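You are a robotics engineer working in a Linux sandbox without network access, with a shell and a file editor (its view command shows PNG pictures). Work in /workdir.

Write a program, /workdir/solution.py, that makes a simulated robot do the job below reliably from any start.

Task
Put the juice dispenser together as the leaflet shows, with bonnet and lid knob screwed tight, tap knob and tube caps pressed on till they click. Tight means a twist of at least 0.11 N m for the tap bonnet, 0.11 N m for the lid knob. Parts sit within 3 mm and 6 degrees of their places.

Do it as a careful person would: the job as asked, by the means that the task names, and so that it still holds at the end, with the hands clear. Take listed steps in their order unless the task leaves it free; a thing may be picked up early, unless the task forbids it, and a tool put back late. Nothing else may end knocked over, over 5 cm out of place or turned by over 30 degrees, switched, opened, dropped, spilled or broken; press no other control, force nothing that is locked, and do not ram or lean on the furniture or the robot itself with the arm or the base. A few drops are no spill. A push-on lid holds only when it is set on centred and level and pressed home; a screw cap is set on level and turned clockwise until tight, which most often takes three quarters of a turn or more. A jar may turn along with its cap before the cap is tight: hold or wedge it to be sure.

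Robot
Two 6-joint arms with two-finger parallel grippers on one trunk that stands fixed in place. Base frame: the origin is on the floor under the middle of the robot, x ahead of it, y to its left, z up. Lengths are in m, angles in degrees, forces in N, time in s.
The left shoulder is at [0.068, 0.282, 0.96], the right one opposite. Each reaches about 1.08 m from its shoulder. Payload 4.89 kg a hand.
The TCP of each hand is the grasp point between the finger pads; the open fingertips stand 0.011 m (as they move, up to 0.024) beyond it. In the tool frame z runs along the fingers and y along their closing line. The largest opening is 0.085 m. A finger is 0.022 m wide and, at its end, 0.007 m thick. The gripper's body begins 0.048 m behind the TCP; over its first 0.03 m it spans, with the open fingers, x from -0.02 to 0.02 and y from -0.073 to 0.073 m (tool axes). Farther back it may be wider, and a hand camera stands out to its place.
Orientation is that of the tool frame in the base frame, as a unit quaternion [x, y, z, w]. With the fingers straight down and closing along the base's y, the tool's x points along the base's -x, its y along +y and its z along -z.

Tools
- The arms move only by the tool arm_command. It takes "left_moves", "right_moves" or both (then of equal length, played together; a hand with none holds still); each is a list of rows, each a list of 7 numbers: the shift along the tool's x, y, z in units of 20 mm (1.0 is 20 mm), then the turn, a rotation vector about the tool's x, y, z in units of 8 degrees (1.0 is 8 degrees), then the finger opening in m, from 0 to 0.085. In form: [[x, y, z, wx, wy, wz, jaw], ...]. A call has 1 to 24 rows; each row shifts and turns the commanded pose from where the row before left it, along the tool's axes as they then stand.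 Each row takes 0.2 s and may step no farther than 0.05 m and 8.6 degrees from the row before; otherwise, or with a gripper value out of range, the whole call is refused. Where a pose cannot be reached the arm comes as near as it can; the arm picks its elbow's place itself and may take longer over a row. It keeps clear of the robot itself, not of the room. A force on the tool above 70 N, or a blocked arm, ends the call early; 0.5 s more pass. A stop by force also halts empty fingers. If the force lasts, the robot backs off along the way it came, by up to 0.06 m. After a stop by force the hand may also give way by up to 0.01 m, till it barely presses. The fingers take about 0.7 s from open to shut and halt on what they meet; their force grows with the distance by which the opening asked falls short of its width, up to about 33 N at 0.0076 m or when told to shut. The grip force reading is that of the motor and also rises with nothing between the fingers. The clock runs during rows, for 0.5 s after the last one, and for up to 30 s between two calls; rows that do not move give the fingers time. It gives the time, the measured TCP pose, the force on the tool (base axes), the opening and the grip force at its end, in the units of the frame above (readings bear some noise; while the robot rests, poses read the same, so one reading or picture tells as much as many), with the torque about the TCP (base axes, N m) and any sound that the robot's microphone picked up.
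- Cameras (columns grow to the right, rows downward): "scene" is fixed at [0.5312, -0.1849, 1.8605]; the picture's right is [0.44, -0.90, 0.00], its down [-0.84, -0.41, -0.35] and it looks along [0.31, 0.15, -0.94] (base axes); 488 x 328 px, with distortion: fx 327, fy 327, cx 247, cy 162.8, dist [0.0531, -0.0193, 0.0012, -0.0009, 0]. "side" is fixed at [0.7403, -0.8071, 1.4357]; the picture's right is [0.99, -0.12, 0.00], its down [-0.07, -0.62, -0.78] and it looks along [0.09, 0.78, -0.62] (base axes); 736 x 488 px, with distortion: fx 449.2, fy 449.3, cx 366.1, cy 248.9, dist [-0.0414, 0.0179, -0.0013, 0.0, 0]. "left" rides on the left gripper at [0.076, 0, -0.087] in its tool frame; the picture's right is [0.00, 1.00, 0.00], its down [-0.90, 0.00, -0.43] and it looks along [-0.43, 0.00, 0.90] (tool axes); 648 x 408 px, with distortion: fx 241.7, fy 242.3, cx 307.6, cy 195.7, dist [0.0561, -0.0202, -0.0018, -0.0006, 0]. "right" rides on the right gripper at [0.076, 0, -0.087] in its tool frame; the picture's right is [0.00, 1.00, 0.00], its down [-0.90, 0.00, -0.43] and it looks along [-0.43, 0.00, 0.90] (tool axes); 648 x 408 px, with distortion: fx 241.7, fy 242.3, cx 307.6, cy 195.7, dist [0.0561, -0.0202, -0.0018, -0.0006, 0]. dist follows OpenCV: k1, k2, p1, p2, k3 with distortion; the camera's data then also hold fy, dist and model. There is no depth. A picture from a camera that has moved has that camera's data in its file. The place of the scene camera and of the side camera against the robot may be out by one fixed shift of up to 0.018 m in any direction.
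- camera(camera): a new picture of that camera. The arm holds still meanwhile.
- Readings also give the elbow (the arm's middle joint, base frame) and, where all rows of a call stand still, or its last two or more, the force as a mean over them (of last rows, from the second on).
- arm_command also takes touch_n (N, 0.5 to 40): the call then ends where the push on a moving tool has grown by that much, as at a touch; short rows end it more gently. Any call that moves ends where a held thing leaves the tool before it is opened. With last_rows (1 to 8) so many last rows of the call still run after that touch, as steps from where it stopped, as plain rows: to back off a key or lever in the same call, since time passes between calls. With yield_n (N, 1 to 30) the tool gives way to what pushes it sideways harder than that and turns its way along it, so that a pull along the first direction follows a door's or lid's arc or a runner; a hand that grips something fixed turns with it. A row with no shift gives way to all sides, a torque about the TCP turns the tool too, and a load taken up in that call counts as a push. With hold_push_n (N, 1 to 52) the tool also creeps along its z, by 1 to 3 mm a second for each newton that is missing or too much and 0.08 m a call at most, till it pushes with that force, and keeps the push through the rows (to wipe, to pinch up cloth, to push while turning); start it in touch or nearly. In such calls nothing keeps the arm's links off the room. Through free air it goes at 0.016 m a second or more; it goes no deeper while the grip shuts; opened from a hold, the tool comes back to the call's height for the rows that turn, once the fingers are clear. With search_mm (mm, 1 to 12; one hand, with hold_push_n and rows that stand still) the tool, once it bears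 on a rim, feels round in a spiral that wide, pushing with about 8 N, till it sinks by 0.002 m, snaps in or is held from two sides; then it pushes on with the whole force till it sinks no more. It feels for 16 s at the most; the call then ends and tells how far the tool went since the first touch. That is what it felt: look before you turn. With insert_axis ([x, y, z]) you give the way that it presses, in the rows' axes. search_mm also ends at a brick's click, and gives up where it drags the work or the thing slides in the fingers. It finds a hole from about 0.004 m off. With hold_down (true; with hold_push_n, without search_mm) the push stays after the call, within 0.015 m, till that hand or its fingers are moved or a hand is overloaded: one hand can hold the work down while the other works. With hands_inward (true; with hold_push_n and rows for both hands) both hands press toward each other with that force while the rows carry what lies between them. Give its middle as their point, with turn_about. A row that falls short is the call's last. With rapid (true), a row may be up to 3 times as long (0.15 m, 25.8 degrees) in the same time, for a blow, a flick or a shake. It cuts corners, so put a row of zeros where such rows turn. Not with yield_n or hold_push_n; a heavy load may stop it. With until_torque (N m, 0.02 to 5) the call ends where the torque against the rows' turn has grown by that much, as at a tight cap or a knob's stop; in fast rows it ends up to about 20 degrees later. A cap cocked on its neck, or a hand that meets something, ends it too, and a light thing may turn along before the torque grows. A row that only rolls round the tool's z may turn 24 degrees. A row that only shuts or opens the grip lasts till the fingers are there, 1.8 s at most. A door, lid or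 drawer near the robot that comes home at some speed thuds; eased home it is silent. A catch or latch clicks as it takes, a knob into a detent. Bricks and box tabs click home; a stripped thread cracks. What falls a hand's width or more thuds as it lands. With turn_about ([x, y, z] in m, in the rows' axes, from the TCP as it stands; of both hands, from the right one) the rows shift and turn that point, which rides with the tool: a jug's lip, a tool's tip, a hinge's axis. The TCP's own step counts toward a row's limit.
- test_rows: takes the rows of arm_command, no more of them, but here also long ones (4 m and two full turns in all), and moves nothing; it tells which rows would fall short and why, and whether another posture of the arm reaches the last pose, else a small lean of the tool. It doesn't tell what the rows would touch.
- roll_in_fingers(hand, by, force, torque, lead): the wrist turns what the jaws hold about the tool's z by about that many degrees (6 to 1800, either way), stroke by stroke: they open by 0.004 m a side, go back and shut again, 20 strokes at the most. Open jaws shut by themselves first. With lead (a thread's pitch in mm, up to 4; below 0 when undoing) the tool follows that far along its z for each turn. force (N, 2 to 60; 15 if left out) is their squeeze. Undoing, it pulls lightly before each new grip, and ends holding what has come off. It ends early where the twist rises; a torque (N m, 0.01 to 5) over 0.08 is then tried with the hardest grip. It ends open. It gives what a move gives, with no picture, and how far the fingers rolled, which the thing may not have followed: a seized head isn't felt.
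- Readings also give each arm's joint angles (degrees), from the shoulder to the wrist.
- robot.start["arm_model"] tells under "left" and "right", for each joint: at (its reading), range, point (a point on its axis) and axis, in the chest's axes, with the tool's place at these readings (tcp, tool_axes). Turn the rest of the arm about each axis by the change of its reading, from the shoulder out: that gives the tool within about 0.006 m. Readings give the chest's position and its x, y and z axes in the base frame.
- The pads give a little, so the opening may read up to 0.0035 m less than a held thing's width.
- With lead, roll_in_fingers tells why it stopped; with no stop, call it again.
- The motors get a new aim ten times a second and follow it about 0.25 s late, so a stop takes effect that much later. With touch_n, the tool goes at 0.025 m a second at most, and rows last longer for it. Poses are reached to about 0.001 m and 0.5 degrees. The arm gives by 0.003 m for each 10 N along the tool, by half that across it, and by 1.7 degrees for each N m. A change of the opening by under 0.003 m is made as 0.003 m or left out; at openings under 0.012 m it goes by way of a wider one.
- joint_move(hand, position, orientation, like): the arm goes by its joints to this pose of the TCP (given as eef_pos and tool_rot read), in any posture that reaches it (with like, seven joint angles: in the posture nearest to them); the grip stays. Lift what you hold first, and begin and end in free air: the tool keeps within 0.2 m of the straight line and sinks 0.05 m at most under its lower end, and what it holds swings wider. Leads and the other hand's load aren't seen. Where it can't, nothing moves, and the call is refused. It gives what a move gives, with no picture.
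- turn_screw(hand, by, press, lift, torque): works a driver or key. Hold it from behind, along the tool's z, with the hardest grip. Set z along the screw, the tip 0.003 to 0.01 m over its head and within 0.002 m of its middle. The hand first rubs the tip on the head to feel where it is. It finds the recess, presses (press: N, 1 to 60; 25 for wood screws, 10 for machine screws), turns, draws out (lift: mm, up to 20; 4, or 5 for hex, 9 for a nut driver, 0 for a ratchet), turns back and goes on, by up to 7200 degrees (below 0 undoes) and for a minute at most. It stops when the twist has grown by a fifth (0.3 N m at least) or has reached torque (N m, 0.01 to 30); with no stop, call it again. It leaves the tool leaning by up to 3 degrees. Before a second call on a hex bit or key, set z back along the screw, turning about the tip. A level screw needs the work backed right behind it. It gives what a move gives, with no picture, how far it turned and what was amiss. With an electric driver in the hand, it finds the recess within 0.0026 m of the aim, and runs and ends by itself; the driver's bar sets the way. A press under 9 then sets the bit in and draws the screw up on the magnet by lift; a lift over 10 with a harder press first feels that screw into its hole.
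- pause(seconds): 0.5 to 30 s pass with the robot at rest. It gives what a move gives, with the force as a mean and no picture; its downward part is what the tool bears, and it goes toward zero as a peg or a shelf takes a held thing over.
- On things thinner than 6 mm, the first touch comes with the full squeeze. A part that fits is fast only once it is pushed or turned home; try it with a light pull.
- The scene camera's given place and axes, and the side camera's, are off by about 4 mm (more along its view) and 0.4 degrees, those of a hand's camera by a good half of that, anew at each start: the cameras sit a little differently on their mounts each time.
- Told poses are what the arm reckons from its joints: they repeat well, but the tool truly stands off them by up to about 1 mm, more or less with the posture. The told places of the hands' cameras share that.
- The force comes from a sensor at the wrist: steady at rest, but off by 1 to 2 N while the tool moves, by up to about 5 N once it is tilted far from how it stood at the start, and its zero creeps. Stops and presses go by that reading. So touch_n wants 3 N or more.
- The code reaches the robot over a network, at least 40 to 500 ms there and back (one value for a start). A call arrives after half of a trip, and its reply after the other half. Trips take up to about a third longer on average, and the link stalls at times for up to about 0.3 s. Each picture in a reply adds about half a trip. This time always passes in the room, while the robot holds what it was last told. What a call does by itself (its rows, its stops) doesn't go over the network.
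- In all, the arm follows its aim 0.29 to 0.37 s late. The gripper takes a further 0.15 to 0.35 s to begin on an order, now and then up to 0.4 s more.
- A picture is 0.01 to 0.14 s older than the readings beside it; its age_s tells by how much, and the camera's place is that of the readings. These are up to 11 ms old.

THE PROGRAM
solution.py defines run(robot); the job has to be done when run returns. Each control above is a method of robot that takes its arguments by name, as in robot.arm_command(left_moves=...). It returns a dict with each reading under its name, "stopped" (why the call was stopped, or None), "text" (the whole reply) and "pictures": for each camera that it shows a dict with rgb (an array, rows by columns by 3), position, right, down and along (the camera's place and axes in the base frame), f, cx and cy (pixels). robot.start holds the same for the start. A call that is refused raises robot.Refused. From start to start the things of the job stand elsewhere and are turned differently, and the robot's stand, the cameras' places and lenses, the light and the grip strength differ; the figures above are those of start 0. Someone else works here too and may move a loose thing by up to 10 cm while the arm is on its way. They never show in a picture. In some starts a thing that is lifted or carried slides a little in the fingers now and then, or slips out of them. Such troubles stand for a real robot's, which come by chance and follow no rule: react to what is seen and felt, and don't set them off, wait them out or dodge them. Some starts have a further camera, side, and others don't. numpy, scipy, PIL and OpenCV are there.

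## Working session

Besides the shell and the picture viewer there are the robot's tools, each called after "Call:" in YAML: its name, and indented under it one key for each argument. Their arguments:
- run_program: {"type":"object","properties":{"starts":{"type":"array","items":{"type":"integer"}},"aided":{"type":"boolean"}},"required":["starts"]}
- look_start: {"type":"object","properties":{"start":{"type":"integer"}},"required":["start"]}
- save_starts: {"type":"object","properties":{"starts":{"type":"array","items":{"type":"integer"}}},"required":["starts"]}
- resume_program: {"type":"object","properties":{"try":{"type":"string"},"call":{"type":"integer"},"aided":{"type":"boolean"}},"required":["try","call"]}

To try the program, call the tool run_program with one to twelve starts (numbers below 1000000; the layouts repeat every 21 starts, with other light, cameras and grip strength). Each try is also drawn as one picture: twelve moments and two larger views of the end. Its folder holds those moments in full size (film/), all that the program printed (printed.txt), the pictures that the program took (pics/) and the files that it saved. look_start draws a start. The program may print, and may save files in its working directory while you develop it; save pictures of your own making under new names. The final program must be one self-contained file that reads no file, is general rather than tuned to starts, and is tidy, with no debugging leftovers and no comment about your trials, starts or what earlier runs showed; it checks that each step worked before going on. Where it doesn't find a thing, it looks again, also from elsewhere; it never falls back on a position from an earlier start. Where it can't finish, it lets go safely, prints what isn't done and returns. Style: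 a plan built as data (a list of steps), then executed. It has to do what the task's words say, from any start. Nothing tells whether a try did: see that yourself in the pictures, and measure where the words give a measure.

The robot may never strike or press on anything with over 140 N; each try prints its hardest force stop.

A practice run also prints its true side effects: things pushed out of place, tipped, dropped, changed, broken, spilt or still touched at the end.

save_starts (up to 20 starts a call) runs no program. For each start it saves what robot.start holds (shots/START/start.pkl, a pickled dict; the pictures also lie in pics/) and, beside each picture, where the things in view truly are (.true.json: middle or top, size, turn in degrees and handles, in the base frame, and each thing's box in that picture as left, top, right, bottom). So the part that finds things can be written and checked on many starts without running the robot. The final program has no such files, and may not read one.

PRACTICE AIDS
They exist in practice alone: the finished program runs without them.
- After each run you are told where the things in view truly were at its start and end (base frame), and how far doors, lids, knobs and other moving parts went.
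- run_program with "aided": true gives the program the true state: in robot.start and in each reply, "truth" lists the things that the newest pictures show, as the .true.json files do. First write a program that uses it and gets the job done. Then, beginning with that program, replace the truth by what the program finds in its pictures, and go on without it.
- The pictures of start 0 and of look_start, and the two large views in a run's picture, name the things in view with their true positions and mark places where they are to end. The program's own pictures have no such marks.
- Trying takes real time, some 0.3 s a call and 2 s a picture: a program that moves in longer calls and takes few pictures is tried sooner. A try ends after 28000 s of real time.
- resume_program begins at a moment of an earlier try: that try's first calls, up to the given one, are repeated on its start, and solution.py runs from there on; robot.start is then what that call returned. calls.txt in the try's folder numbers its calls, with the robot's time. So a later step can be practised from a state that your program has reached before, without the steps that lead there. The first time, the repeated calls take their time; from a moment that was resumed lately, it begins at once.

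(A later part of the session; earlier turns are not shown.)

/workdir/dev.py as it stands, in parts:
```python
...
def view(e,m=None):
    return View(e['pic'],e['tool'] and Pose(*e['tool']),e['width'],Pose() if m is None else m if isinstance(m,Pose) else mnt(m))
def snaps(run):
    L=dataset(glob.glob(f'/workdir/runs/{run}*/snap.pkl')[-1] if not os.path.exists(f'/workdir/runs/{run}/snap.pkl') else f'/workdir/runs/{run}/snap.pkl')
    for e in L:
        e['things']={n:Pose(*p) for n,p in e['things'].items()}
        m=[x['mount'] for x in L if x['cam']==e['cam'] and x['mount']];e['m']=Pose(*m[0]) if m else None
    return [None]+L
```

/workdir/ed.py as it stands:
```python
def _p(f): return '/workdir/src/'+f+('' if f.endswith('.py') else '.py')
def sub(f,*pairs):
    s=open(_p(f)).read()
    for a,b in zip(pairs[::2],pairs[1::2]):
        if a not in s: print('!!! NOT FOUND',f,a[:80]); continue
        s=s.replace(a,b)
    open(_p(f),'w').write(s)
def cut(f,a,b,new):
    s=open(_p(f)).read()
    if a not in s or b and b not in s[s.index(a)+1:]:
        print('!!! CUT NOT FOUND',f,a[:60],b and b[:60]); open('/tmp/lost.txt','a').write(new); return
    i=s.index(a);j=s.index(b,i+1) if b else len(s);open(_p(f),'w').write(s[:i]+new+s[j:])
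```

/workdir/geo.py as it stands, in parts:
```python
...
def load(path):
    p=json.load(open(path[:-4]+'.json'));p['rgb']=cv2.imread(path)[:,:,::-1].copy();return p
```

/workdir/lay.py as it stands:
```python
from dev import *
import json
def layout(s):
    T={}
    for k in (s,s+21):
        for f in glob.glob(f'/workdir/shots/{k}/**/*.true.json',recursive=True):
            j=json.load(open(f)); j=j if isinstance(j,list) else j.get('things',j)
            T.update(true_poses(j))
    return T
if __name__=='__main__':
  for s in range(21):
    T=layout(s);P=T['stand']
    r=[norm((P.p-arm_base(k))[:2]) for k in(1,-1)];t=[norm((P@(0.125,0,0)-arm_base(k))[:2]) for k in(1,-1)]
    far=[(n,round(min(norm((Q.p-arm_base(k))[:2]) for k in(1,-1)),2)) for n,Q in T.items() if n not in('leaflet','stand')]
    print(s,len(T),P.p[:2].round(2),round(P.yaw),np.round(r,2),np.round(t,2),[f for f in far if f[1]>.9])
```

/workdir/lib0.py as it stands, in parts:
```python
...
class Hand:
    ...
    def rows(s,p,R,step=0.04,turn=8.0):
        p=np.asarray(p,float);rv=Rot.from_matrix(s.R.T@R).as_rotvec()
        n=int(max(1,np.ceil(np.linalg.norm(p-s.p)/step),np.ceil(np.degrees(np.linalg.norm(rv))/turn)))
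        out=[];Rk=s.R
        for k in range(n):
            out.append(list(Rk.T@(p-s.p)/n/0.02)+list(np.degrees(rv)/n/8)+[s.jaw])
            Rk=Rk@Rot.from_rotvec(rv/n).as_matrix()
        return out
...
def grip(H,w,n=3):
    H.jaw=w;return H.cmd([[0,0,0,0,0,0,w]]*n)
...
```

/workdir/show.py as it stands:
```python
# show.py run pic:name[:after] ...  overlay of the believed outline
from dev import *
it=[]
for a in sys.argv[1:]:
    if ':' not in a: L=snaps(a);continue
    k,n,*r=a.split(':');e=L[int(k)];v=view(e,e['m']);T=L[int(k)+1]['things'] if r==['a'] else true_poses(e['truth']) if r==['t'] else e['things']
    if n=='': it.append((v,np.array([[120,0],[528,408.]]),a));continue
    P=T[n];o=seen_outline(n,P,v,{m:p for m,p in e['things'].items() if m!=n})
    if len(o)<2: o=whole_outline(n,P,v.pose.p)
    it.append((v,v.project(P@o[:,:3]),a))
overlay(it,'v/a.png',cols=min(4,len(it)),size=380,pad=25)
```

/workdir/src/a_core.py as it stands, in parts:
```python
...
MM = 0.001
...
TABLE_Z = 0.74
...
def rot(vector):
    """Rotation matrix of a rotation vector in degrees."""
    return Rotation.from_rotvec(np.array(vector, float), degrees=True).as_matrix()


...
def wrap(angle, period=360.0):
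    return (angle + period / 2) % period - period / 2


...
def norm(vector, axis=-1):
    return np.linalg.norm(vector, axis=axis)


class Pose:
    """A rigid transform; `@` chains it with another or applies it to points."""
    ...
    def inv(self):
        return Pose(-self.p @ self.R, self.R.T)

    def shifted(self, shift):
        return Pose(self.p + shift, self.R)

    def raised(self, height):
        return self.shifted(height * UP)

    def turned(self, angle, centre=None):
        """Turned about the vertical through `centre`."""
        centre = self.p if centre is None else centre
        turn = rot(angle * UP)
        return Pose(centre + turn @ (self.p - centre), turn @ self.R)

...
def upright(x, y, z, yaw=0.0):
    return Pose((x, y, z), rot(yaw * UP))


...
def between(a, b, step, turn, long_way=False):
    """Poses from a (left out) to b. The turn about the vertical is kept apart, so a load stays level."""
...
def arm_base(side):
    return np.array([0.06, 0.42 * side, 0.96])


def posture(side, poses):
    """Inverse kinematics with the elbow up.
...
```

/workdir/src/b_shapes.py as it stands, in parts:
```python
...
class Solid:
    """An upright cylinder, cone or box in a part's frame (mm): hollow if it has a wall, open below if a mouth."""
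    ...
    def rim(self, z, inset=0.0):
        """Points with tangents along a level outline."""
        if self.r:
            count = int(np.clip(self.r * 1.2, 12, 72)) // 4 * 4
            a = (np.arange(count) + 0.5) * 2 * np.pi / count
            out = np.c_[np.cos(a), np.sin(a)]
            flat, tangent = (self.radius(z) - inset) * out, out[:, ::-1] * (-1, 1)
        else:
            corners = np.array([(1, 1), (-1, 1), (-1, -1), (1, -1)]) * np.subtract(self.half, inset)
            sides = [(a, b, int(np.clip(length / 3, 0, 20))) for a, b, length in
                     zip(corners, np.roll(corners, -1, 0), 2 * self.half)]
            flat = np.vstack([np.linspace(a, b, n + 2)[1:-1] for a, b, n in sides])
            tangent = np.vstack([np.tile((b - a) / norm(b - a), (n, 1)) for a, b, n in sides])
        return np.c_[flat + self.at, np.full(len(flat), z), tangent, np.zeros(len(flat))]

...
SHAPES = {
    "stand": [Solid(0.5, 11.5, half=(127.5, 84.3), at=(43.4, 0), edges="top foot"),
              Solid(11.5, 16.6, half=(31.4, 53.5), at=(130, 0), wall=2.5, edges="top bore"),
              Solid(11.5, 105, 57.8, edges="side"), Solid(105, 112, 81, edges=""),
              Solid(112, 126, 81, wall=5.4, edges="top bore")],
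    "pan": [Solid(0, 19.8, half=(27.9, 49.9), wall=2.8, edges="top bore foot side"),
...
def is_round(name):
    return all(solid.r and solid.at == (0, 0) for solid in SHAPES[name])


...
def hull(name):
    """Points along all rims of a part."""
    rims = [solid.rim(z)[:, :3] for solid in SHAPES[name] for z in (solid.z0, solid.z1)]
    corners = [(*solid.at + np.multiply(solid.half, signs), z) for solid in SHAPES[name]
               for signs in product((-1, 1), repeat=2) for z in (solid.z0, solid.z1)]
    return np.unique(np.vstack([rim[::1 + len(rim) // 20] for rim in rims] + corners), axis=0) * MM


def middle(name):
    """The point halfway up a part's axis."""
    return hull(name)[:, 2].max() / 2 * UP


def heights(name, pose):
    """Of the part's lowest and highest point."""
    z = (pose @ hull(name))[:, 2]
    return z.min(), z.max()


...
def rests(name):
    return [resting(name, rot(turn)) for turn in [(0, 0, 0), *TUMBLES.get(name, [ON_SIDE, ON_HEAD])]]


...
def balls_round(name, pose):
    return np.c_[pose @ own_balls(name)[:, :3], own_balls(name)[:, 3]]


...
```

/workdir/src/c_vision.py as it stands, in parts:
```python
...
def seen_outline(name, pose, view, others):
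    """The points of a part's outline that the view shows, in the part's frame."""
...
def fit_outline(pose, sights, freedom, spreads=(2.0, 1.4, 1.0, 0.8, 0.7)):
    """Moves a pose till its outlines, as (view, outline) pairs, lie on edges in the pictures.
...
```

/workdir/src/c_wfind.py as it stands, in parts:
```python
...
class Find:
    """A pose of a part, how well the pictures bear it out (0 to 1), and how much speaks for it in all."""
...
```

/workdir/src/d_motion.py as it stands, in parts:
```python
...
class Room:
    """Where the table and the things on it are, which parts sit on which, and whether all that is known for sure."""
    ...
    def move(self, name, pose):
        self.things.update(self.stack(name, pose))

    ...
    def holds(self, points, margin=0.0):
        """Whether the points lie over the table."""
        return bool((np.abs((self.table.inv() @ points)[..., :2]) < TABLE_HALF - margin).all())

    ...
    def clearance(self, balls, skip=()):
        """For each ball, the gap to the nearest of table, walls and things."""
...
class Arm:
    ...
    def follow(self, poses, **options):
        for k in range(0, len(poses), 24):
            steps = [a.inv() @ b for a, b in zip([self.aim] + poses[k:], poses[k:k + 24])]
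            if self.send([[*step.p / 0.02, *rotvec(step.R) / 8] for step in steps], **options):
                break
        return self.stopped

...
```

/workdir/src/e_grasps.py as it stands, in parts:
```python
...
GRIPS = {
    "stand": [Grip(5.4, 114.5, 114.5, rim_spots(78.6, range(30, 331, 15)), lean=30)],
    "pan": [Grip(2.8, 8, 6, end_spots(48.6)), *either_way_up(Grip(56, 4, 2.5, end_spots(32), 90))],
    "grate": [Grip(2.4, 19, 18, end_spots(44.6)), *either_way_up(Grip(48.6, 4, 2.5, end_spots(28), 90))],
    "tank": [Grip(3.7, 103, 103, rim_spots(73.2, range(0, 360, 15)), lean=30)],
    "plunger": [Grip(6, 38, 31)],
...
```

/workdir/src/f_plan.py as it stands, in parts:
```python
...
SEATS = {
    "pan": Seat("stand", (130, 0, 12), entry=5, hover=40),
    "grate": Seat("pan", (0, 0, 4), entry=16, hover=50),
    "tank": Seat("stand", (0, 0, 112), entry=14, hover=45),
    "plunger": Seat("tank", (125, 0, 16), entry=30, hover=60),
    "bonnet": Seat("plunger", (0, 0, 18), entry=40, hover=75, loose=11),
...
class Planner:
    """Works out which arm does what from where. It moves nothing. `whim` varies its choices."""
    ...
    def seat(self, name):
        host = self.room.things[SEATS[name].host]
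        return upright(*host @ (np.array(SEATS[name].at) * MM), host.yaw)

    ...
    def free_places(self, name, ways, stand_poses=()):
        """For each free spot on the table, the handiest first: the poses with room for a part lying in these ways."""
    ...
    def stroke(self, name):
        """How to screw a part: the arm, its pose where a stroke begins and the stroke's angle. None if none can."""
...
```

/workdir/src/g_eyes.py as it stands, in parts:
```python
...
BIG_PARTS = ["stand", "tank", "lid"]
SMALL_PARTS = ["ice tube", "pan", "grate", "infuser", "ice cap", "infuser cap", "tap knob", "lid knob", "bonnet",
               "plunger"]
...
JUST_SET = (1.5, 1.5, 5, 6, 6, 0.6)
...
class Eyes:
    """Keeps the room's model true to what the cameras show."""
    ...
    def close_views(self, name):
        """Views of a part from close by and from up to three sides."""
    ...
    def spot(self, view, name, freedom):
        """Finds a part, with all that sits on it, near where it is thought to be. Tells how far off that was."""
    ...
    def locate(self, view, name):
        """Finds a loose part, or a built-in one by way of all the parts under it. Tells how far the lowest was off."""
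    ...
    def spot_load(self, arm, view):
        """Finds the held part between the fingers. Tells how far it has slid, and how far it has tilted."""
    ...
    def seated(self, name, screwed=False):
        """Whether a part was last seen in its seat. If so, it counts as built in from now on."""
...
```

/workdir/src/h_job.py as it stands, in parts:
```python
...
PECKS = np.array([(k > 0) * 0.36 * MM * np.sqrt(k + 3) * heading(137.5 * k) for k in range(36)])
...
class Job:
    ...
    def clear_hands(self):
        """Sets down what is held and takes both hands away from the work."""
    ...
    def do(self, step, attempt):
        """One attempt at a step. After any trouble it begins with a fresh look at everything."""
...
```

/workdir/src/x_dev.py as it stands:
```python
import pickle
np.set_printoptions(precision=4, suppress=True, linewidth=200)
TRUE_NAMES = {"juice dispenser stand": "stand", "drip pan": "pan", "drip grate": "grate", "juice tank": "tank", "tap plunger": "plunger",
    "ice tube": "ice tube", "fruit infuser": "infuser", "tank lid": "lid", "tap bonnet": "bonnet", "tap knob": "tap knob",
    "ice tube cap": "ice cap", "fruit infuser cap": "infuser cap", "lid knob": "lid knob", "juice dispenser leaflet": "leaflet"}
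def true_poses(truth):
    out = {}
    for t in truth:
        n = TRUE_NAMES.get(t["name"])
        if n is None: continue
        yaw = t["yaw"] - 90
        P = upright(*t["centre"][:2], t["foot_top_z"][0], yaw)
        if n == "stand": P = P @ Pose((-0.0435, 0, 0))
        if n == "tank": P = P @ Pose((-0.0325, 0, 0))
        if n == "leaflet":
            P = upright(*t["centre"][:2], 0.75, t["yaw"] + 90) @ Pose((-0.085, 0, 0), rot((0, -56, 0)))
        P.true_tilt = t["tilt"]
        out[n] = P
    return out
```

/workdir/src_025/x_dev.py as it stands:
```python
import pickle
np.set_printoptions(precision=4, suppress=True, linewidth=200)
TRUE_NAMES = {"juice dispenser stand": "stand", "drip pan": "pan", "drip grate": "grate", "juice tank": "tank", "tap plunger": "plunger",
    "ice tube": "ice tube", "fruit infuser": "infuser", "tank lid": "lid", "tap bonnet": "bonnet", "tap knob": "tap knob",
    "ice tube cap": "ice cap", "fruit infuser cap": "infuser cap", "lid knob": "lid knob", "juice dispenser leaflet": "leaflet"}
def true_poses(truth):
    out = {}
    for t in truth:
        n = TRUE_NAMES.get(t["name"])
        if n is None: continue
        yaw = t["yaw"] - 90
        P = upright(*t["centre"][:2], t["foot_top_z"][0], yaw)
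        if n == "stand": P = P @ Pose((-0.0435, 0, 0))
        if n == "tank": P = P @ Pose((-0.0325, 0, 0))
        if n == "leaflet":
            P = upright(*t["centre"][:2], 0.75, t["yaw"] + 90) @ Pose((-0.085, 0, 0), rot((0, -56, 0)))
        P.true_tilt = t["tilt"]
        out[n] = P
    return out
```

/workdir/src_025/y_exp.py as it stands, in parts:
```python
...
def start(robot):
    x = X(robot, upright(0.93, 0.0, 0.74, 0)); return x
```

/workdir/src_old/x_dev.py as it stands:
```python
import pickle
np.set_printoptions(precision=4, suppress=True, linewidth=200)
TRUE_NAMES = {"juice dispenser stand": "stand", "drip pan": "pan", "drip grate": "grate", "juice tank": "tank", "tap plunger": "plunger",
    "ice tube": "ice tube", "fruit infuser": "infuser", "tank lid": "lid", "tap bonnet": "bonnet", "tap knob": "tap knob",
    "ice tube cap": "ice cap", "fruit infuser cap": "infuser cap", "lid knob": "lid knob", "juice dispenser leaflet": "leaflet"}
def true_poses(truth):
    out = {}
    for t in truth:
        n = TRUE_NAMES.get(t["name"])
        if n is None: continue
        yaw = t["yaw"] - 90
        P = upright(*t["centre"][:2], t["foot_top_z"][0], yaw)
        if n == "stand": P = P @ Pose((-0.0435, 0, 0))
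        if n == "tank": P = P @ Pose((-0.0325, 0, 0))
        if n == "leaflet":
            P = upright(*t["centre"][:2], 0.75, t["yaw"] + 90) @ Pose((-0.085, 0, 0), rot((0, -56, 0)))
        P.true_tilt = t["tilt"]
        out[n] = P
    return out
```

```bash
cd /workdir; cat > mock.py <<'EOF'
from lay import *
import multiprocessing as mp, traceback
TB=pickle.load(open('v/tables.pkl','rb'))
class Refused(Exception): pass
class Bot:
    Refused=Refused
    def __init__(s,k): s.start=pickle.load(open(f'shots/{k}/start.pkl','rb'))
def send(s,rows,**o):
    for r in rows:
        assert norm(np.array(r[:3]))*.02<=.05 and norm(np.array(r[3:]))*8<=8.6,r
        s.aim=s.aim@Pose(0.02*np.array(r[:3]),rot(8*np.array(r[3:])))
        if posture(s.side,[s.aim])[0][0]<-0.001: OUT.append('SHORT')
        TIME[0]+=max(.2,norm(np.array(r[:3]))*.8*('touch_n' in o))
    assert len(rows)<=24;TIME[0]+=.8
    s.pose=s.aim;s.stopped='t' if 'until_torque' in o else None;s.torque=np.array([0,0,1.0*('hold_push_n' in o)])
    if rows[0]==(0,0,0.1,0,0,0): s.clicked=True
    if s.load: s.room.things[s.load]=s.pose@s.in_hand
    s.width=s.jaw or (CUR[0]*MM if s is CUR[1] else 0)
    return s.stopped
def feel(s,goal,force,step=.005):
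    s.follow(between(s.aim,goal.raised(.006) if step==.0015 else goal,step,8),touch_n=1);return force==4 and not s.load
Arm.send=send;Arm.feel=feel;Arm.look=Arm.picture=lambda s:None
Eyes.spot=Eyes.locate=Eyes.watch=lambda *a:0
Eyes.spot_load=lambda *a:(0,0)
def check_seat(s,a,n,screwed=False): s.room.things[n]=s.planner.seat(n);s.seated(n);return s.room.things[n].p
Eyes.check_seat=check_seat
def inspect(s,n,g): OUT.append('v%d'%len(s.close_views(n)));return Find(g,1,1)
Eyes.inspect=inspect
CUR=[0,None];OUT=[];TIME=[0]
t0=Job.take;s0=Job.screw;p0=Job.pick;si=Planner.site;pr=Planner.pressing
def take(s,a,n,g): CUR[:]=g.grip.width,a;return t0(s,a,n,g)
def screw(s,st): k=s.planner.stroke(st.part);CUR[:]=GRIPS[st.part][0].width,k[0];OUT.append('scr%d'%k[2]);return s0(s,st)
def pick(s,n,c): OUT.append('%s%s:%s%.0f/%d%s'%('' if c.goal.p[2]>.745 and c.goal.tilt<1 else '*',n[:1]+n[-3:],c.arm.name[0].upper(),c.cost,c.put.lean,'[%.0f>%.0f]'%(s.room.things[n].tilt,c.goal.tilt) if s.room.things[n].tilt>1 else ''));return p0(s,n,c)
def site(s,st): w,m=si(s,st);OUT.append('site%s%s'%((w[-1].p-w[0].p)[:2].round(2),m)) if len(w)>1 or m else 0;return w,m
Job.take=take;Job.screw=screw;Job.pick=pick;Planner.site=site
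if os.environ.get('WHY'):
    for nm in('holds','stroke','pressing'):
        def w(s,*a,f=getattr(Planner,nm),nm=nm):
            r=f(s,*a)
            if not r: OUT.append('no-%s(%s@%s)'%(nm,a[0],s.room.things['stand'].p[:2].round(2)))
            return r
        setattr(Planner,nm,w)
def setup(k):
    job=Job(Bot(k%21));T=layout(k%21);tb=Pose(*TB[k%21])
    T.setdefault('leaflet',Pose(*pickle.load(open('v/leaflets.pkl','rb'))[k%21]))
    job.room.table=tb;job.room.things=T;job.room.known=True
    rng=np.random.default_rng(k)
    if k>=21:
        G=upright(*tb.p)@upright(*rng.uniform(-.03,.03,2),0,rng.uniform(-5,5))@upright(*tb.p).inv();job.room.table=G@tb
        for n in T: T[n]=G@T[n]
    for n in BIG_PARTS+SMALL_PARTS:
        if n not in T: T[n]=T['stand'];T[n]=next(chain.from_iterable(job.planner.free_places(n,[Pose()])))
        for _ in range(20*(k>=21)):
            P=T[n].shifted((*rng.uniform(-.06,.06,2),0)).turned(rng.uniform(-1,1)*(25 if n=='stand' else 180));b=balls_round(n,P)
            if job.room.clearance(b,('table',n)).min()>.025 and job.room.holds(b[:,:3],.02): T[n]=P;break
    return job,rng
def tumble(job,n,rng):
    R=job.room
    for _ in range(50*(len(rests(n))>1)):
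        at=R.things[n].p+rng.uniform(0,1)*(R.things['stand'].p-R.things[n].p)+(*rng.normal(0,.04,2),0)
        P=upright(*at,rng.uniform(0,360))@rests(n)[rng.integers(1,len(rests(n)))];b=balls_round(n,P)
        if R.clearance(b,('table',n)).min()>.0 and R.holds(b[:,:3],.01): R.things[n]=P;break
def one(k):
    del OUT[:];TIME[0]=0;t=time.time();job,rng=setup(k)
    try:
        while job.todo:
            st=job.todo[0]
            if st.action=='place' and rng.random()<float(os.environ.get('TUMBLE',0)): tumble(job,st.part,rng)
            try: job.do(st,0)
            except Trouble as e:
                P=job.room.things[st.part]
                OUT.append('\n   FAIL %s: %s (reach %s tilt %.0f gap %.0f)'%(st,e,[round(norm((P.p-arm_base(s))[:2]),2).item() for s in (1,-1)],P.tilt,job.room.clearance(balls_round(st.part,P),('table',st.part)).min()/MM))
                if st.action!='place': break
                for a in job.arms: a.load=None;a.aim=a.pose=a.home
                check_seat(job.eyes,0,st.part)
            job.todo.pop(0)
        job.clear_hands()
    except Exception: OUT.append(traceback.format_exc())
    return '%d %.0fs/%.0f '%(k,time.time()-t,TIME[0])+' '.join(o for o in OUT if not os.environ.get('BRIEF') or o[0] in '\nTS*v' or o[:4]=='site')
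if __name__=='__main__':
  cv2.setNumThreads(1)
  with mp.Pool(2) as p:
    for o in p.imap(one,eval(sys.argv[1])): print(o,flush=True)
EOF
OMP_NUM_THREADS=1 timeout 570 python3 mock.py "range(6)"
```

```text
0 44s/767 site[-0.08  0.17]['tank', 'bonnet', 'tap knob'] *tank:L0/0 *bnet:R0/0 *tnob:R0/0 ppan:R5/0 gate:R5/0 tank:L1/0 pger:R2/0 bnet:L4/0 scr87 tnob:R1/0 iube:L14/20 iser:L7/0 icap:L6/0 icap:L6/0 *llid:R10/0 llid:L4/10 *lnob:R7/0 lnob:L1/0 scr120
1 14s/657 site[-0.02  0.02][] ppan:R6/0 gate:R6/0 tank:R0/0 pger:R6/-10 bnet:R5/0 scr45 tnob:R1/0 iube:R8/10 iser:R7/0 *icap:L15/10 icap:R6/0 *icap:L12/0 icap:R6/0 llid:R0/0 lnob:R0/0 scr120
2 16s/694 site[-0.06 -0.05]['pan'] *ppan:R0/0 ppan:R5/0 gate:R5/0 tank:L0/0 pger:L2/0 bnet:L4/0 scr87 tnob:L1/0 iube:L7/0 iser:L7/0 icap:L6/0 icap:L6/0 *llid:R6/0 llid:L0/0 *lnob:R6/0 lnob:L0/0 scr120
3 15s/656 site[-0.04 -0.02][] ppan:R5/0 gate:R5/0 tank:L0/0 pger:L2/0 bnet:L4/0 scr87 tnob:L1/0 iube:L7/0 iser:L13/20 icap:L6/0 icap:L6/0 *llid:R11/0 llid:L5/10 *lnob:R6/0 lnob:L0/0 scr120
4 29s/809 site[-0.19  0.15]['pan', 'tank', 'bonnet'] *ppan:R0/0 *tank:L0/0 *bnet:R0/0 *ppan:R12/0 ppan:L5/0 *gate:R12/0 gate:L6/0 tank:L0/0 pger:L2/0 *bnet:R12/0 bnet:L6/0 scr42 tnob:L1/0 iube:L7/0 iser:L7/0 icap:L6/0 icap:L6/0 llid:R4/10 lnob:L4/0 scr120
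5 14s/691 site[-0.03 -0.02]['plunger'] *pger:L0/0 ppan:L5/0 gate:R5/0 tank:L0/0 pger:L2/0 bnet:L4/0 scr87 tnob:L1/0 iube:L7/0 iser:L7/0 icap:L6/0 icap:L6/0 *llid:R7/0 llid:L1/0 *lnob:R6/0 lnob:L0/0 scr120
```

```bash
cd /workdir; cat > src/z_log.py <<'EOF'
import time, builtins, traceback
_T = {}; _RAW = {}; _LOG = open("log.txt", "w"); _SNAP = []; _N = [0, 0, 0.0]
def _log(*a): print("[%d p%d %.0f]" % tuple(_N), *a, file=_LOG, flush=True)
def _upd(o):
    for t in o.get("truth", []): _RAW[TRUE_NAMES.get(t["name"])] = t
    _T.update(true_poses(o.get("truth", [])))
def _err(n, P):
    if n not in _T: return "at %s tilt %.1f" % (P.p.round(4), P.tilt)
    t = _RAW[n]; c = P @ ({"stand": .0435, "tank": .0325}.get(n, 0), 0, {"lid knob": .0145}.get(n, middle(n)[2]))
    return "err %s%s tilt %.1f/%s" % (((c - t["centre"]) / MM).round(1), "" if is_round(n) else " yaw %.1f" % wrap(P.yaw - _T[n].yaw, 180), P.tilt, t["tilt"])
_HOOK = []
class _Bot:
    def __init__(s, r): s.r = r; s.start = r.start; s.Refused = r.Refused; _upd(r.start)
    def __getattr__(s, k):
        def f(**kw):
            if _N[2] > _LIMIT: raise RuntimeError("too long")
            for h in _HOOK: kw = h(s.r, k, kw)
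            t0 = time.time(); o = getattr(s.r, k)(**kw); _upd(o); _N[0] += 1; _N[1] += k == "camera"; _N[2] = o.get("clock", _N[2]); _TM[k == "camera"] += time.time() - t0
            if k == "camera":
                p = dict(o["pictures"][kw["camera"]]); p["rgb"] = cv2.imencode(".jpg", p["rgb"], [cv2.IMWRITE_JPEG_QUALITY, 99, cv2.IMWRITE_JPEG_SAMPLING_FACTOR, cv2.IMWRITE_JPEG_SAMPLING_FACTOR_444])[1]
                a = {a.name: a for a in _JOB[0].arms}.get(kw["camera"]); R = _JOB[0].room
                _SNAP.append(dict(cam=kw["camera"], pic=p, truth=list(_RAW.values()), tool=a and (a.pose.p, a.pose.R), width=a and a.width, tag=str(_JOB[0].todo[0]),
                    things={n: (P.p, P.R) for n, P in R.things.items()}, hosts=dict(R.hosts), table=R.table and (R.table.p, R.table.R), load=a and a.load, mount=a and a.mount and (a.mount.p, a.mount.R),
                    arms=[(b.pose.p, b.pose.R) for b in _JOB[0].arms], by=[f.name for f in traceback.extract_stack()[-7:-1]]))
            for l in o["text"].split("\n"):
                if l.startswith("heard") or "short" in l and not l.startswith("truth"): _log("    TEXT", l[:200])
            if o.get("stopped") and "as much as was asked" not in o["stopped"] and "torque grew" not in o["stopped"]: _log("    STOP", o["stopped"][:80])
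            return o
        return f
_JOB = []; _TM = [0, 0]; _LIMIT = 3000
def _wrap(cls, name, say):
    f = getattr(cls, name)
    def g(s, *a, **k):
        try: r = f(s, *a, **k)
        except Trouble as e:
            if not getattr(e, "seen", 0):
                e.seen = 1; n = _JOB[0].todo and _JOB[0].todo[0].part; t = n and _RAW.get(n)
                _log("TROUBLE in", name, e, "support %.2f" % _SUP[0], t and (t["centre"], t["tilt"]))
            raise
        m = say(s, r, *a)
        if m: _log(m)
        return r
    setattr(cls, name, g)
_SUP = [0]; _fo = refit
def refit(*a):
    r = _fo(*a); _SUP[0] = r[1]; return r
def _rel(n):
    if n not in _T or n not in SEATS: return ""
    h = SEATS[n].host; Q = _T[h].inv() @ _T[n]
    return "true off %s yaw %.0f tilt %s" % ((Q.p / MM - SEATS[n].at).round(1), 0 if is_round(n) else wrap(Q.yaw, 180), _RAW[n]["tilt"])
_PECK = []; _LIKE = []
_wrap(Job, "__init__", lambda s, r, *a: _JOB.append(s))
_wrap(Eyes, "spot", lambda s, r, v, n, *a: "    spot %s %.2f moved %.1f %s" % (n, _SUP[0], r / MM, _err(n, s.room.things[n])))
_wrap(Eyes, "spot_load", lambda s, r, a, v: "    load %s %.2f slide %.1f turn %.1f %s" % (a.load, _SUP[0], r[0] / MM, r[1], _err(a.load, s.room.things[a.load])))
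_wrap(Job, "pick", lambda s, r, n, c: "  picked %s %s lean %.0f cost %.0f goal %s %.0f" % (n, c.arm.name, c.put.lean, c.cost, c.goal.p.round(3), c.goal.tilt))
_wrap(Eyes, "survey", lambda s, r, *a: "SURVEY " + "; ".join("%s %s" % (n, _err(n, P)) for n, P in s.room.things.items() if n != "leaflet" and n in _T and norm(P.p - _T[n].p) > .003))
_wrap(Chart, "standing", lambda s, r, n: "    standing %s %.2f %s" % (n, r.merit, _err(n, r.pose)) if r.merit < 0.58 or s.known else None)
_wrap(Chart, "lying", lambda s, r, n, *a: "    lying %s: %s" % (n, " | ".join("m%.2f e%.0f %s" % (f.merit, f.evidence, _err(n, f.pose)) for f in r[:3])))
_wrap(Eyes, "inspect", lambda s, r, n, g: "  INSPECT %s at %s: m%.2f e%.0f %s" % (n, g.p.round(3), r.merit, r.evidence, _err(n, r.pose)))
_wrap(View, "likeness", lambda s, r, *a: r is not None and _LIKE.append((a[1].mean(0).round(2).tobytes(), r)))
def _like(s):
    d = {}
    for k, r in _LIKE: d[k] = max(d.get(k, -1), r)
    del _LIKE[:]; names = {(P @ hull(n)).mean(0).round(2).tobytes(): n for n, P in s.room.things.items()}
    return "    watch %s%d %s" % ("" if s.room.known else "UNKNOWN ", len(d), ["%s %.2f" % (names.get(k), r) for k, r in sorted(d.items(), key=lambda x: x[1])[:2]])
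_wrap(Eyes, "watch", lambda s, r: _like(s))
_wrap(Arm, "feel", lambda s, r, g, f, *a: _PECK.append("%.1f%s" % ((s.pose.p - g.p)[2] / MM, "!" * r)) if f == 3 and a[0] != .0015 else None)
_wrap(Job, "insert", lambda s, r, a, o: "  PECKS %s %s %d %s" % (a.load, r, len(_PECK) - r, " ".join(_PECK.pop(0) for _ in list(_PECK))))
_seated = Eyes.seated
def _seated2(s, n, *a):
    P, H = s.room.things[n], s.planner.seat(n); r = _seated(s, n, *a)
    if norm(P.p - H.p) < .05: _log("    seat", n, r, ((H.inv() @ P).p / MM).round(1), "tilt %.1f proud %.1f" % (P.tilt, (heights(n, P)[1] - heights(n, H)[1]) / MM))
    return r
Eyes.seated = _seated2
for _a in ("clear_hands", "take", "put_down", "set_aside", "do"): _wrap(Job, _a, lambda *a: None)
_wrap(Planner, "site", lambda s, r, st: "  site %s %s" % ((r[0][-1].p - r[0][0].p).round(2), r[1]))
_wrap(Arm, "send", lambda s, r, rows: "      f %s tq %.2f z %.4f %s" % (s.force.round(1), s.torque[2], s.pose.p[2], r and r[:20]) if s.jaw == 0 and _JOB[0].todo and not s.load and (norm(s.force) > 2.5 or r) else None)
for _a in ("position", "place", "screw", "press", "straighten"): _wrap(Job, _a, lambda s, r, st: "DONE %s %s" % (st, _rel(st.part)))
_persist = Job.persist
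def _skipping(s, st, attempts, action):
    if not _T or isinstance(st, str): return _persist(s, st, attempts, action)
    if _persist(s, st, 4, action): return True
    _log("SKIPPED", st, _RAW[st.part])
    if st.part in ("stand", "tank") and st.action != "straighten": return False
    if st.action == "place":
        gone = [st.part] + [n for n in SEATS if SEATS[n].host == st.part]
        s.todo[1:] = [x for x in s.todo if x.part not in gone]; (SMALL_PARTS if st.part in SMALL_PARTS else BIG_PARTS).remove(st.part); s.room.things[st.part] = _T[st.part]
    return True
Job.persist = _skipping
_run = run
def run(robot):
    t = time.time()
    try: _run(_Bot(robot))
    except Exception: _log("CRASH", traceback.format_exc())
    for n in SEATS:
        if _T: _log("END", n, _rel(n))
    _log("FINISHED", len(_JOB[0].todo), "left; real %.0f s" % (time.time() - t), np.round(_TM))
    pickle.dump(_SNAP, open("snap.pkl", "wb"))
EOF
cat > t9.py <<'EOF'
# replays the single-view fits of old runs with the present code
from dev import *
import multiprocessing as mp, collections
_fo=refit;SUP=[0]
def refit(*a):
    r=_fo(*a);SUP[0]=r[1];return r
def err(n,P,RAW):
    t=RAW[n];c=P@({"stand":.0435,"tank":.0325}.get(n,0),0,{"lid knob":.0145}.get(n,middle(n)[2]));return [*((c-t['centre'])/MM),P.tilt,t['tilt']]
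class A: pass
def one(run):
    L=snaps(run);out=[]
    for k,e in enumerate(L):
        if not e or e['cam']=='scene': continue
        room=Room(Pose(*e['table']));room.things=dict(e['things']);room.hosts=dict(e['hosts']);pl=Planner(room,[]);E=Eyes(None,room,[],pl)
        RAW={TRUE_NAMES.get(t['name']):t for t in e['truth']};v=view(e,e['m']);t0=time.time();n=e['tag'].split(' the ')[1]
        try:
            if e['load']:
                a=A();a.load=n=e['load'];a.pose=v.tool;a.in_hand=a.pose.inv()@room.things[n];kind='load'
                r=E.spot_load(a,v);out.append((kind,n,run,k,SUP[0],time.time()-t0,*err(n,room.things[n],RAW),r[0]/MM))
            elif 'check_seat' in e['by']:
                kind='seat'
                for m in SEATS:
                    if m in room.hosts and m!=n: room.things[m]=upright(*pl.seat(m).p,room.things[m].yaw)
                room.move('stand',Pose((*room.things['stand'].p[:2],TABLE_Z),room.things['stand'].R))
                E.locate(v,'tank' if 'tank' in room.hosts else 'stand');room.hosts.pop(n,None);E.spot(v,n,JUST_SET);P=room.things[n]
                out.append((kind,n,run,k,SUP[0],time.time()-t0,*err(n,P,RAW),(heights(n,P)[1]-heights(n,pl.seat(n))[1])/MM))
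                if not E.seated(n): print('NOT SEATED',run,k,n,np.round(out[-1][4:],1),(pl.seat(n).inv()@P).p/MM)
        except Trouble as x: print(run,k,e['tag'],kind,x,'%.2f'%SUP[0])
    return out
if __name__=='__main__':
  cv2.setNumThreads(1)
  with mp.Pool(2) as p: R=sum(p.map(one,[os.path.basename(d) for d in sorted(glob.glob('runs/'+sys.argv[1]))]),[])
  pickle.dump(R,open('v/t9.pkl','wb'));D=collections.defaultdict(list)
  for r in R: D[r[:2]].append(r[4:])
  for k,v in sorted(D.items()):
    v=np.array(v);print(k,len(v),'sup min %.2f t %.1f | xy rms %.1f max %.1f z %.1f..%.1f tilt err rms %.1f max %.1f | last %.1f..%.1f'%(v[:,0].min(),v[:,1].max(),np.sqrt((v[:,2:4]**2).sum(1).mean()),norm(v[:,2:4]).max(),v[:,4].min(),v[:,4].max(),np.sqrt(((v[:,5]-v[:,6])**2).mean()),abs(v[:,5]-v[:,6]).max(),v[:,7].min(),v[:,7].max()))
EOF
OMP_NUM_THREADS=1 timeout 570 python3 t9.py "025_*"
```

```text
('load', 'bonnet') 21 sup min 0.00 t 0.0 | xy rms 0.9 max 1.9 z -1.0..0.7 tilt err rms 0.5 max 1.2 | last -0.2..0.2
('load', 'grate') 20 sup min 0.00 t 0.1 | xy rms 1.1 max 1.9 z -1.4..2.4 tilt err rms 0.6 max 1.1 | last -2.0..0.1
('load', 'ice cap') 21 sup min 0.00 t 0.0 | xy rms 0.8 max 1.3 z -1.1..0.6 tilt err rms 0.9 max 2.1 | last -0.2..0.5
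('load', 'ice tube') 27 sup min 0.00 t 0.0 | xy rms 0.9 max 1.6 z -1.2..0.5 tilt err rms 0.4 max 0.8 | last -0.5..1.3
('load', 'infuser') 19 sup min 0.00 t 0.0 | xy rms 0.9 max 1.7 z -0.9..0.8 tilt err rms 0.3 max 0.5 | last -0.2..0.3
('load', 'infuser cap') 26 sup min 0.00 t 0.0 | xy rms 0.9 max 1.6 z -1.5..1.4 tilt err rms 70.1 max 179.1 | last -0.8..2.2
('load', 'lid') 32 sup min 0.00 t 0.1 | xy rms 1.0 max 2.1 z -1.2..1.3 tilt err rms 0.3 max 0.7 | last -0.5..3.9
('load', 'lid knob') 16 sup min 0.00 t 0.0 | xy rms 0.9 max 1.5 z -0.7..0.9 tilt err rms 0.8 max 2.0 | last -0.2..0.3
('load', 'pan') 24 sup min 0.00 t 0.1 | xy rms 0.8 max 1.6 z -1.2..0.3 tilt err rms 0.5 max 1.0 | last -0.1..0.1
('load', 'plunger') 25 sup min 0.00 t 0.0 | xy rms 1.0 max 2.3 z -2.3..1.5 tilt err rms 0.6 max 2.1 | last -2.0..17.2
('load', 'tank') 27 sup min 0.00 t 0.2 | xy rms 1.1 max 2.5 z -3.7..1.4 tilt err rms 0.5 max 1.1 | last -2.7..4.4
('load', 'tap knob') 27 sup min 0.00 t 0.1 | xy rms 1.1 max 2.7 z -3.3..1.3 tilt err rms 2.5 max 5.7 | last -0.9..3.3
('seat', 'bonnet') 34 sup min 0.00 t 0.2 | xy rms 0.9 max 2.0 z -0.2..3.1 tilt err rms 0.7 max 1.8 | last 0.0..9.3
('seat', 'grate') 10 sup min 0.00 t 0.2 | xy rms 1.2 max 2.2 z -1.7..0.6 tilt err rms 0.9 max 1.9 | last -0.6..1.4
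('seat', 'ice cap') 25 sup min 0.00 t 0.2 | xy rms 0.9 max 1.7 z -1.5..0.6 tilt err rms 2.0 max 3.3 | last 0.1..3.5
('seat', 'ice tube') 10 sup min 0.00 t 0.2 | xy rms 1.0 max 1.4 z -1.2..0.2 tilt err rms 0.3 max 0.6 | last -1.2..0.4
('seat', 'infuser') 7 sup min 0.00 t 0.2 | xy rms 0.9 max 1.3 z 0.1..1.0 tilt err rms 0.5 max 0.6 | last 0.2..1.1
('seat', 'infuser cap') 21 sup min 0.00 t 0.2 | xy rms 1.1 max 2.0 z -4.3..1.6 tilt err rms 1.9 max 3.0 | last -1.6..3.9
('seat', 'lid') 7 sup min 0.00 t 0.2 | xy rms 1.3 max 2.5 z -0.8..1.2 tilt err rms 0.4 max 0.7 | last -0.6..1.3
('seat', 'lid knob') 19 sup min 0.00 t 0.3 | xy rms 0.9 max 1.6 z -1.8..-0.3 tilt err rms 2.6 max 7.8 | last -0.9..3.4
('seat', 'pan') 10 sup min 0.00 t 0.2 | xy rms 0.7 max 1.2 z -0.6..0.1 tilt err rms 0.4 max 0.7 | last -0.4..4.8
('seat', 'plunger') 10 sup min 0.00 t 0.2 | xy rms 0.9 max 1.4 z -3.1..0.4 tilt err rms 0.7 max 1.1 | last -2.7..0.8
('seat', 'tank') 10 sup min 0.00 t 0.5 | xy rms 0.8 max 1.6 z -0.3..1.4 tilt err rms 0.2 max 0.3 | last -0.6..1.0
('seat', 'tap knob') 26 sup min 0.00 t 0.2 | xy rms 309.5 max 1578.3 z -4.1..922.6 tilt err rms 14.7 max 72.5 | last -2.4..6.4
```

```bash
cd /workdir; sed -i 's/^def err(n,P,RAW):/import dev;dev.refit=refit\ndef err(n,P,RAW):/' t9.py; OMP_NUM_THREADS=1 timeout 570 python3 -u t9.py "025_*" | cut -c1-150 | awk '/^\(/{print $1,$2,$3,$4,$5,$6,$7; next}1'; python3 - <<'EOF'
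import pickle,numpy as np
np.set_printoptions(suppress=True,linewidth=200)
for r in pickle.load(open('/workdir/v/t9.pkl','rb')):
    if r[:2]==('load','tap knob') or r[0]=='load' and abs(r[8])>2: print(r[1],r[2][-2:],r[3],np.round(r[4],2),np.round(r[6:],1))
EOF
```

```text
NOT SEATED 025_start71 25 pan [ 0.9  0.1 -0.   0.5 -0.   5.6  5.   4.8] [-2.0761 -0.3647  2.1222]
025_start71 77 place the infuser seat the tank is not where it was 0.28
('load', 'bonnet') 21 sup min 0.61 t
('load', 'grate') 20 sup min 0.58 t
('load', 'ice cap') 21 sup min 0.62
('load', 'ice tube') 27 sup min 0.65
('load', 'infuser') 19 sup min 0.62 t
('load', 'infuser cap') 26 sup min 0.63
('load', 'lid') 32 sup min 0.62 t
('load', 'lid knob') 16 sup min 0.62
('load', 'pan') 24 sup min 0.76 t
('load', 'plunger') 25 sup min 0.50 t
('load', 'tank') 27 sup min 0.36 t
('load', 'tap knob') 27 sup min 0.58
('seat', 'bonnet') 34 sup min 0.84 t
('seat', 'grate') 10 sup min 0.77 t
('seat', 'ice cap') 25 sup min 0.79
('seat', 'ice tube') 10 sup min 0.83
('seat', 'infuser') 7 sup min 0.78 t
('seat', 'infuser cap') 21 sup min 0.73
('seat', 'lid') 7 sup min 0.69 t
('seat', 'lid knob') 19 sup min 0.65
('seat', 'pan') 10 sup min 0.82 t
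('seat', 'plunger') 10 sup min 0.72 t
('seat', 'tank') 10 sup min 0.50 t
('seat', 'tap knob') 26 sup min 0.42
tap knob 63 17 0.62 [-0.4  0.9 -0.5  0.7  0.   0. ]
tank 63 42 0.48 [-0.8  1.  -3.7  0.4  1.   4.3]
tap knob 63 70 0.69 [-0.2 -0.3 -0.8  0.8  0.   0.1]
tap knob 63 71 0.66 [-0.2 -0.1  1.3  1.9  0.   0.1]
tap knob 64 54 0.71 [-1.1 -0.9  0.5  1.1  0.  -0.8]
tap knob 64 55 0.64 [-0.6  0.4  0.1  1.   0.  -0. ]
tank 65 27 0.51 [ 0.9 -2.3 -3.6  0.2  1.   4.4]
tap knob 65 55 0.73 [-0.8 -0.5 -0.1  0.9  0.  -0. ]
tap knob 65 56 0.71 [ 0.1 -0.7 -1.   5.3  0.   2.2]
tap knob 65 70 0.63 [0.4 0.1 0.3 1.  0.  0.1]
tap knob 65 71 0.64 [ 0.7  0.  -0.3  1.5  0.  -0. ]
tap knob 68 81 0.62 [-0.  -0.4 -0.7  0.4  0.   0. ]
tap knob 68 82 0.61 [-0.  -0.6 -2.1  2.5  0.  -0. ]
tank 69 42 0.48 [-0.7 -1.1 -2.6  0.4  1.   3.8]
tank 69 43 0.58 [ 0.  -0.5 -2.1  0.4  1.  -0.4]
tap knob 69 70 0.64 [ 0.1 -0.2  0.3  0.3  0.  -0. ]
tap knob 69 71 0.69 [ 0.3 -0.8 -0.9  3.5  0.   2.8]
tap knob 70 15 0.66 [-1.4 -0.1  0.1  0.7  0.   0. ]
plunger 70 42 0.74 [ 1.2  0.  -2.3  0.1  0.   1.7]
tap knob 70 52 0.71 [ 1.6 -0.8 -1.   5.7  0.   0.9]
tap knob 70 53 0.64 [ 0.2 -0.2 -0.4  1.4  1.  -0. ]
grate 71 28 0.64 [ 1.   0.3  2.4  1.1  0.  -2. ]
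tap knob 71 61 0.68 [ 0.5  1.1  0.5  5.4  0.  -0.9]
tap knob 71 62 0.59 [0.9 1.  1.  1.1 0.  0.1]
tap knob 76 15 0.58 [ 0.4  0.5  0.7  1.   0.  -0. ]
tap knob 78 68 0.68 [-1.7  0.1  0.3  0.4  0.  -0. ]
tap knob 78 69 0.62 [-0.8 -1.  -1.1  9.4 10.   0.4]
tap knob 78 83 0.74 [-1.6 -0.2 -0.   0.5  0.  -0. ]
tap knob 78 84 0.74 [-0.  -0.5 -1.4  5.4  0.   2.1]
tap knob 79 85 0.59 [ 1.8 -2.  -3.3  3.1  0.   3.3]
tap knob 79 86 0.6 [ 0.2 -0.7  1.1  2.9  0.   0.1]
tank 80 24 0.5 [ 1.1  0.7 -3.5  0.4  0.  -0.4]
tap knob 80 39 0.66 [-0.8  0.6  0.   0.6  0.   0.1]
tap knob 80 40 0.62 [-0.   0.1 -0.1  0.6  0.  -0. ]
```

```bash
cd /workdir; python3 show.py 025_start65 "56:tap knob" 025_start70 "52:tap knob" 025_start71 "61:tap knob" 025_start78 "84:tap knob" "69:tap knob" 025_start79 "85:tap knob" 025_start63 42:tank 025_start71 77:tank
```

```text
(no output)
```

View /workdir/v/a.png

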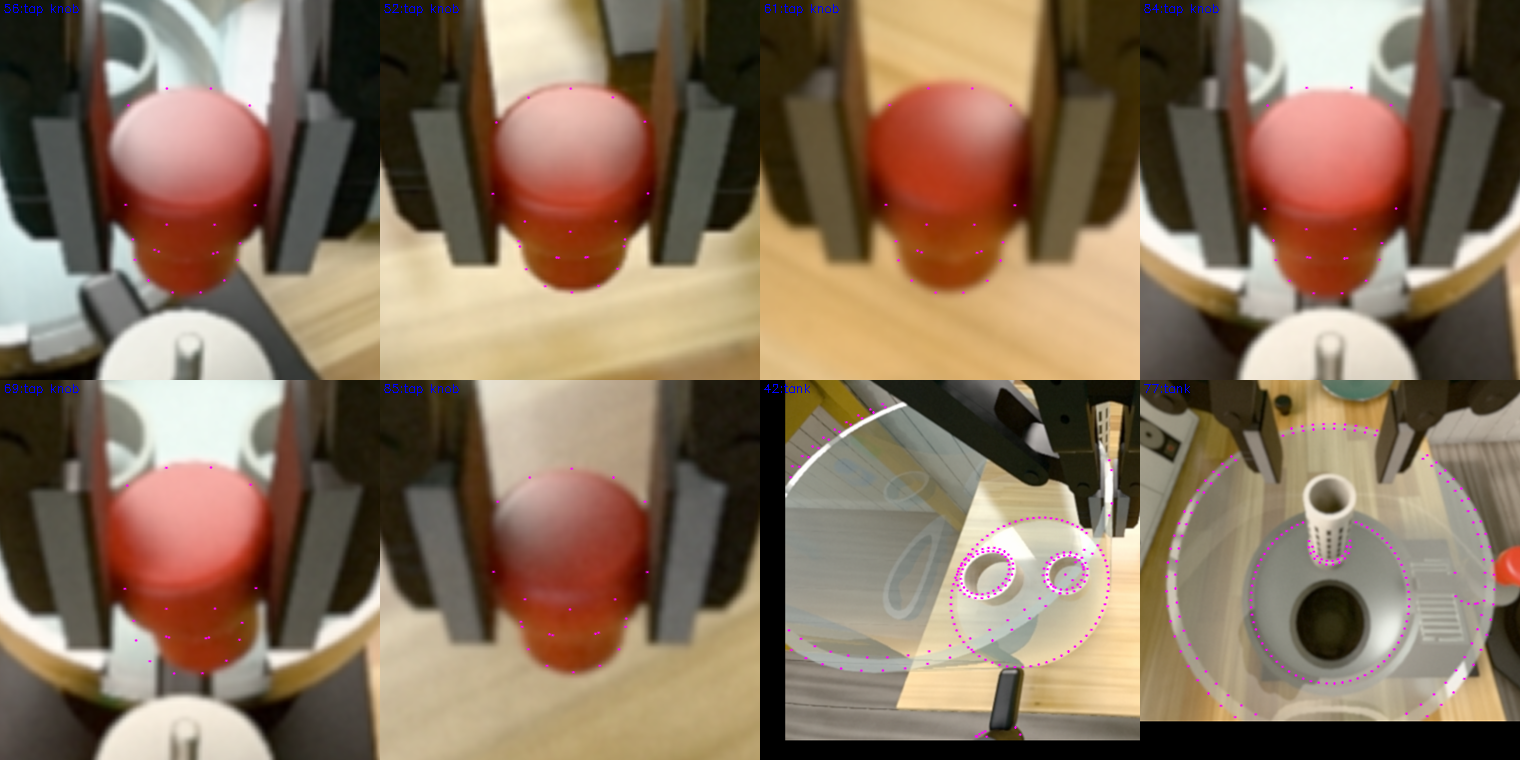

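```bash
cd /workdir; python3 - <<'EOF'
from ed import *
sub('b_shapes','np.clip(self.r * 1.2, 12, 72)','np.clip(self.r * 0.8 + 16, 12, 72)')
EOF
cat > t10.py <<'EOF'
from dev import *
n='tap knob';S=[]
for d in sorted(glob.glob('runs/025_*')):
    L=snaps(os.path.basename(d))
    for k,e in enumerate(L[:-1]):
        if not e or e['cam']=='scene': continue
        t=[t for t in e['truth'] if t['name']==n]
        if not t or t[0]['tilt']>0: continue
        if e['load']==n: S.append((view(e,e['m']),upright(*e['things'][n].p),'load'))
        elif 'take' in e['by'] and L[k+1]['load']==n: S.append((view(e,e['m']),upright(*e['things'][n].p[:2],.74),'take'))
print(len(S))
def shape(p):
    return [Solid(p[0],10.5,p[1],mouth=3.3,edges="foot side"),Solid(10.5,p[5],12.5,taper=12.5-p[1],edges="side"),Solid(p[5],23.8,p[4],edges="side"),Solid(23.8,p[3],p[2],edges="top")]
def score(p,tilt=0):
    SHAPES[n]=shape(p);o=[]
    for v,P,k in S:
        Q,s=fit_outline(P,[(v,seen_outline(n,P,v,{}))],(2,2,0 if k=='take' else .3,tilt,tilt,0),(1.4,1,.8));o.append((s,Q.tilt))
    return np.array(o)
p=np.array([0,8.7,11.4,26,12.4,17.]);b=score(p)[:,0].mean();print(b)
for st in (.6,.3,.3,.15):
    for i in range(6):
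        for sg in (1,-1):
            while 1:
                q=p.copy();q[i]+=sg*st;s=score(q)[:,0].mean()
                if s>b: p,b=q,s
                else: break
    print(p,b,score(p,2)[:,1].round(1).max(),score(p,2)[:,1].mean())
EOF
OMP_NUM_THREADS=1 timeout 570 python3 t10.py
```

```text
40
0.7071913203184904
[ 0.   8.7 11.4 26.  12.4 15.8] 0.7247827292494307 1.5 0.6532233022049793
[ 0.3  8.7 11.1 26.  12.1 15.5] 0.7299112178550666 1.8 0.7795044294571031
[ 0.3  8.7 11.1 26.  12.1 15.5] 0.7299112178550666 1.8 0.7795044294571031
[ 0.3   8.7  11.25 25.85 12.1  15.2 ] 0.7332633737701799 1.7 0.7505102857854727
```

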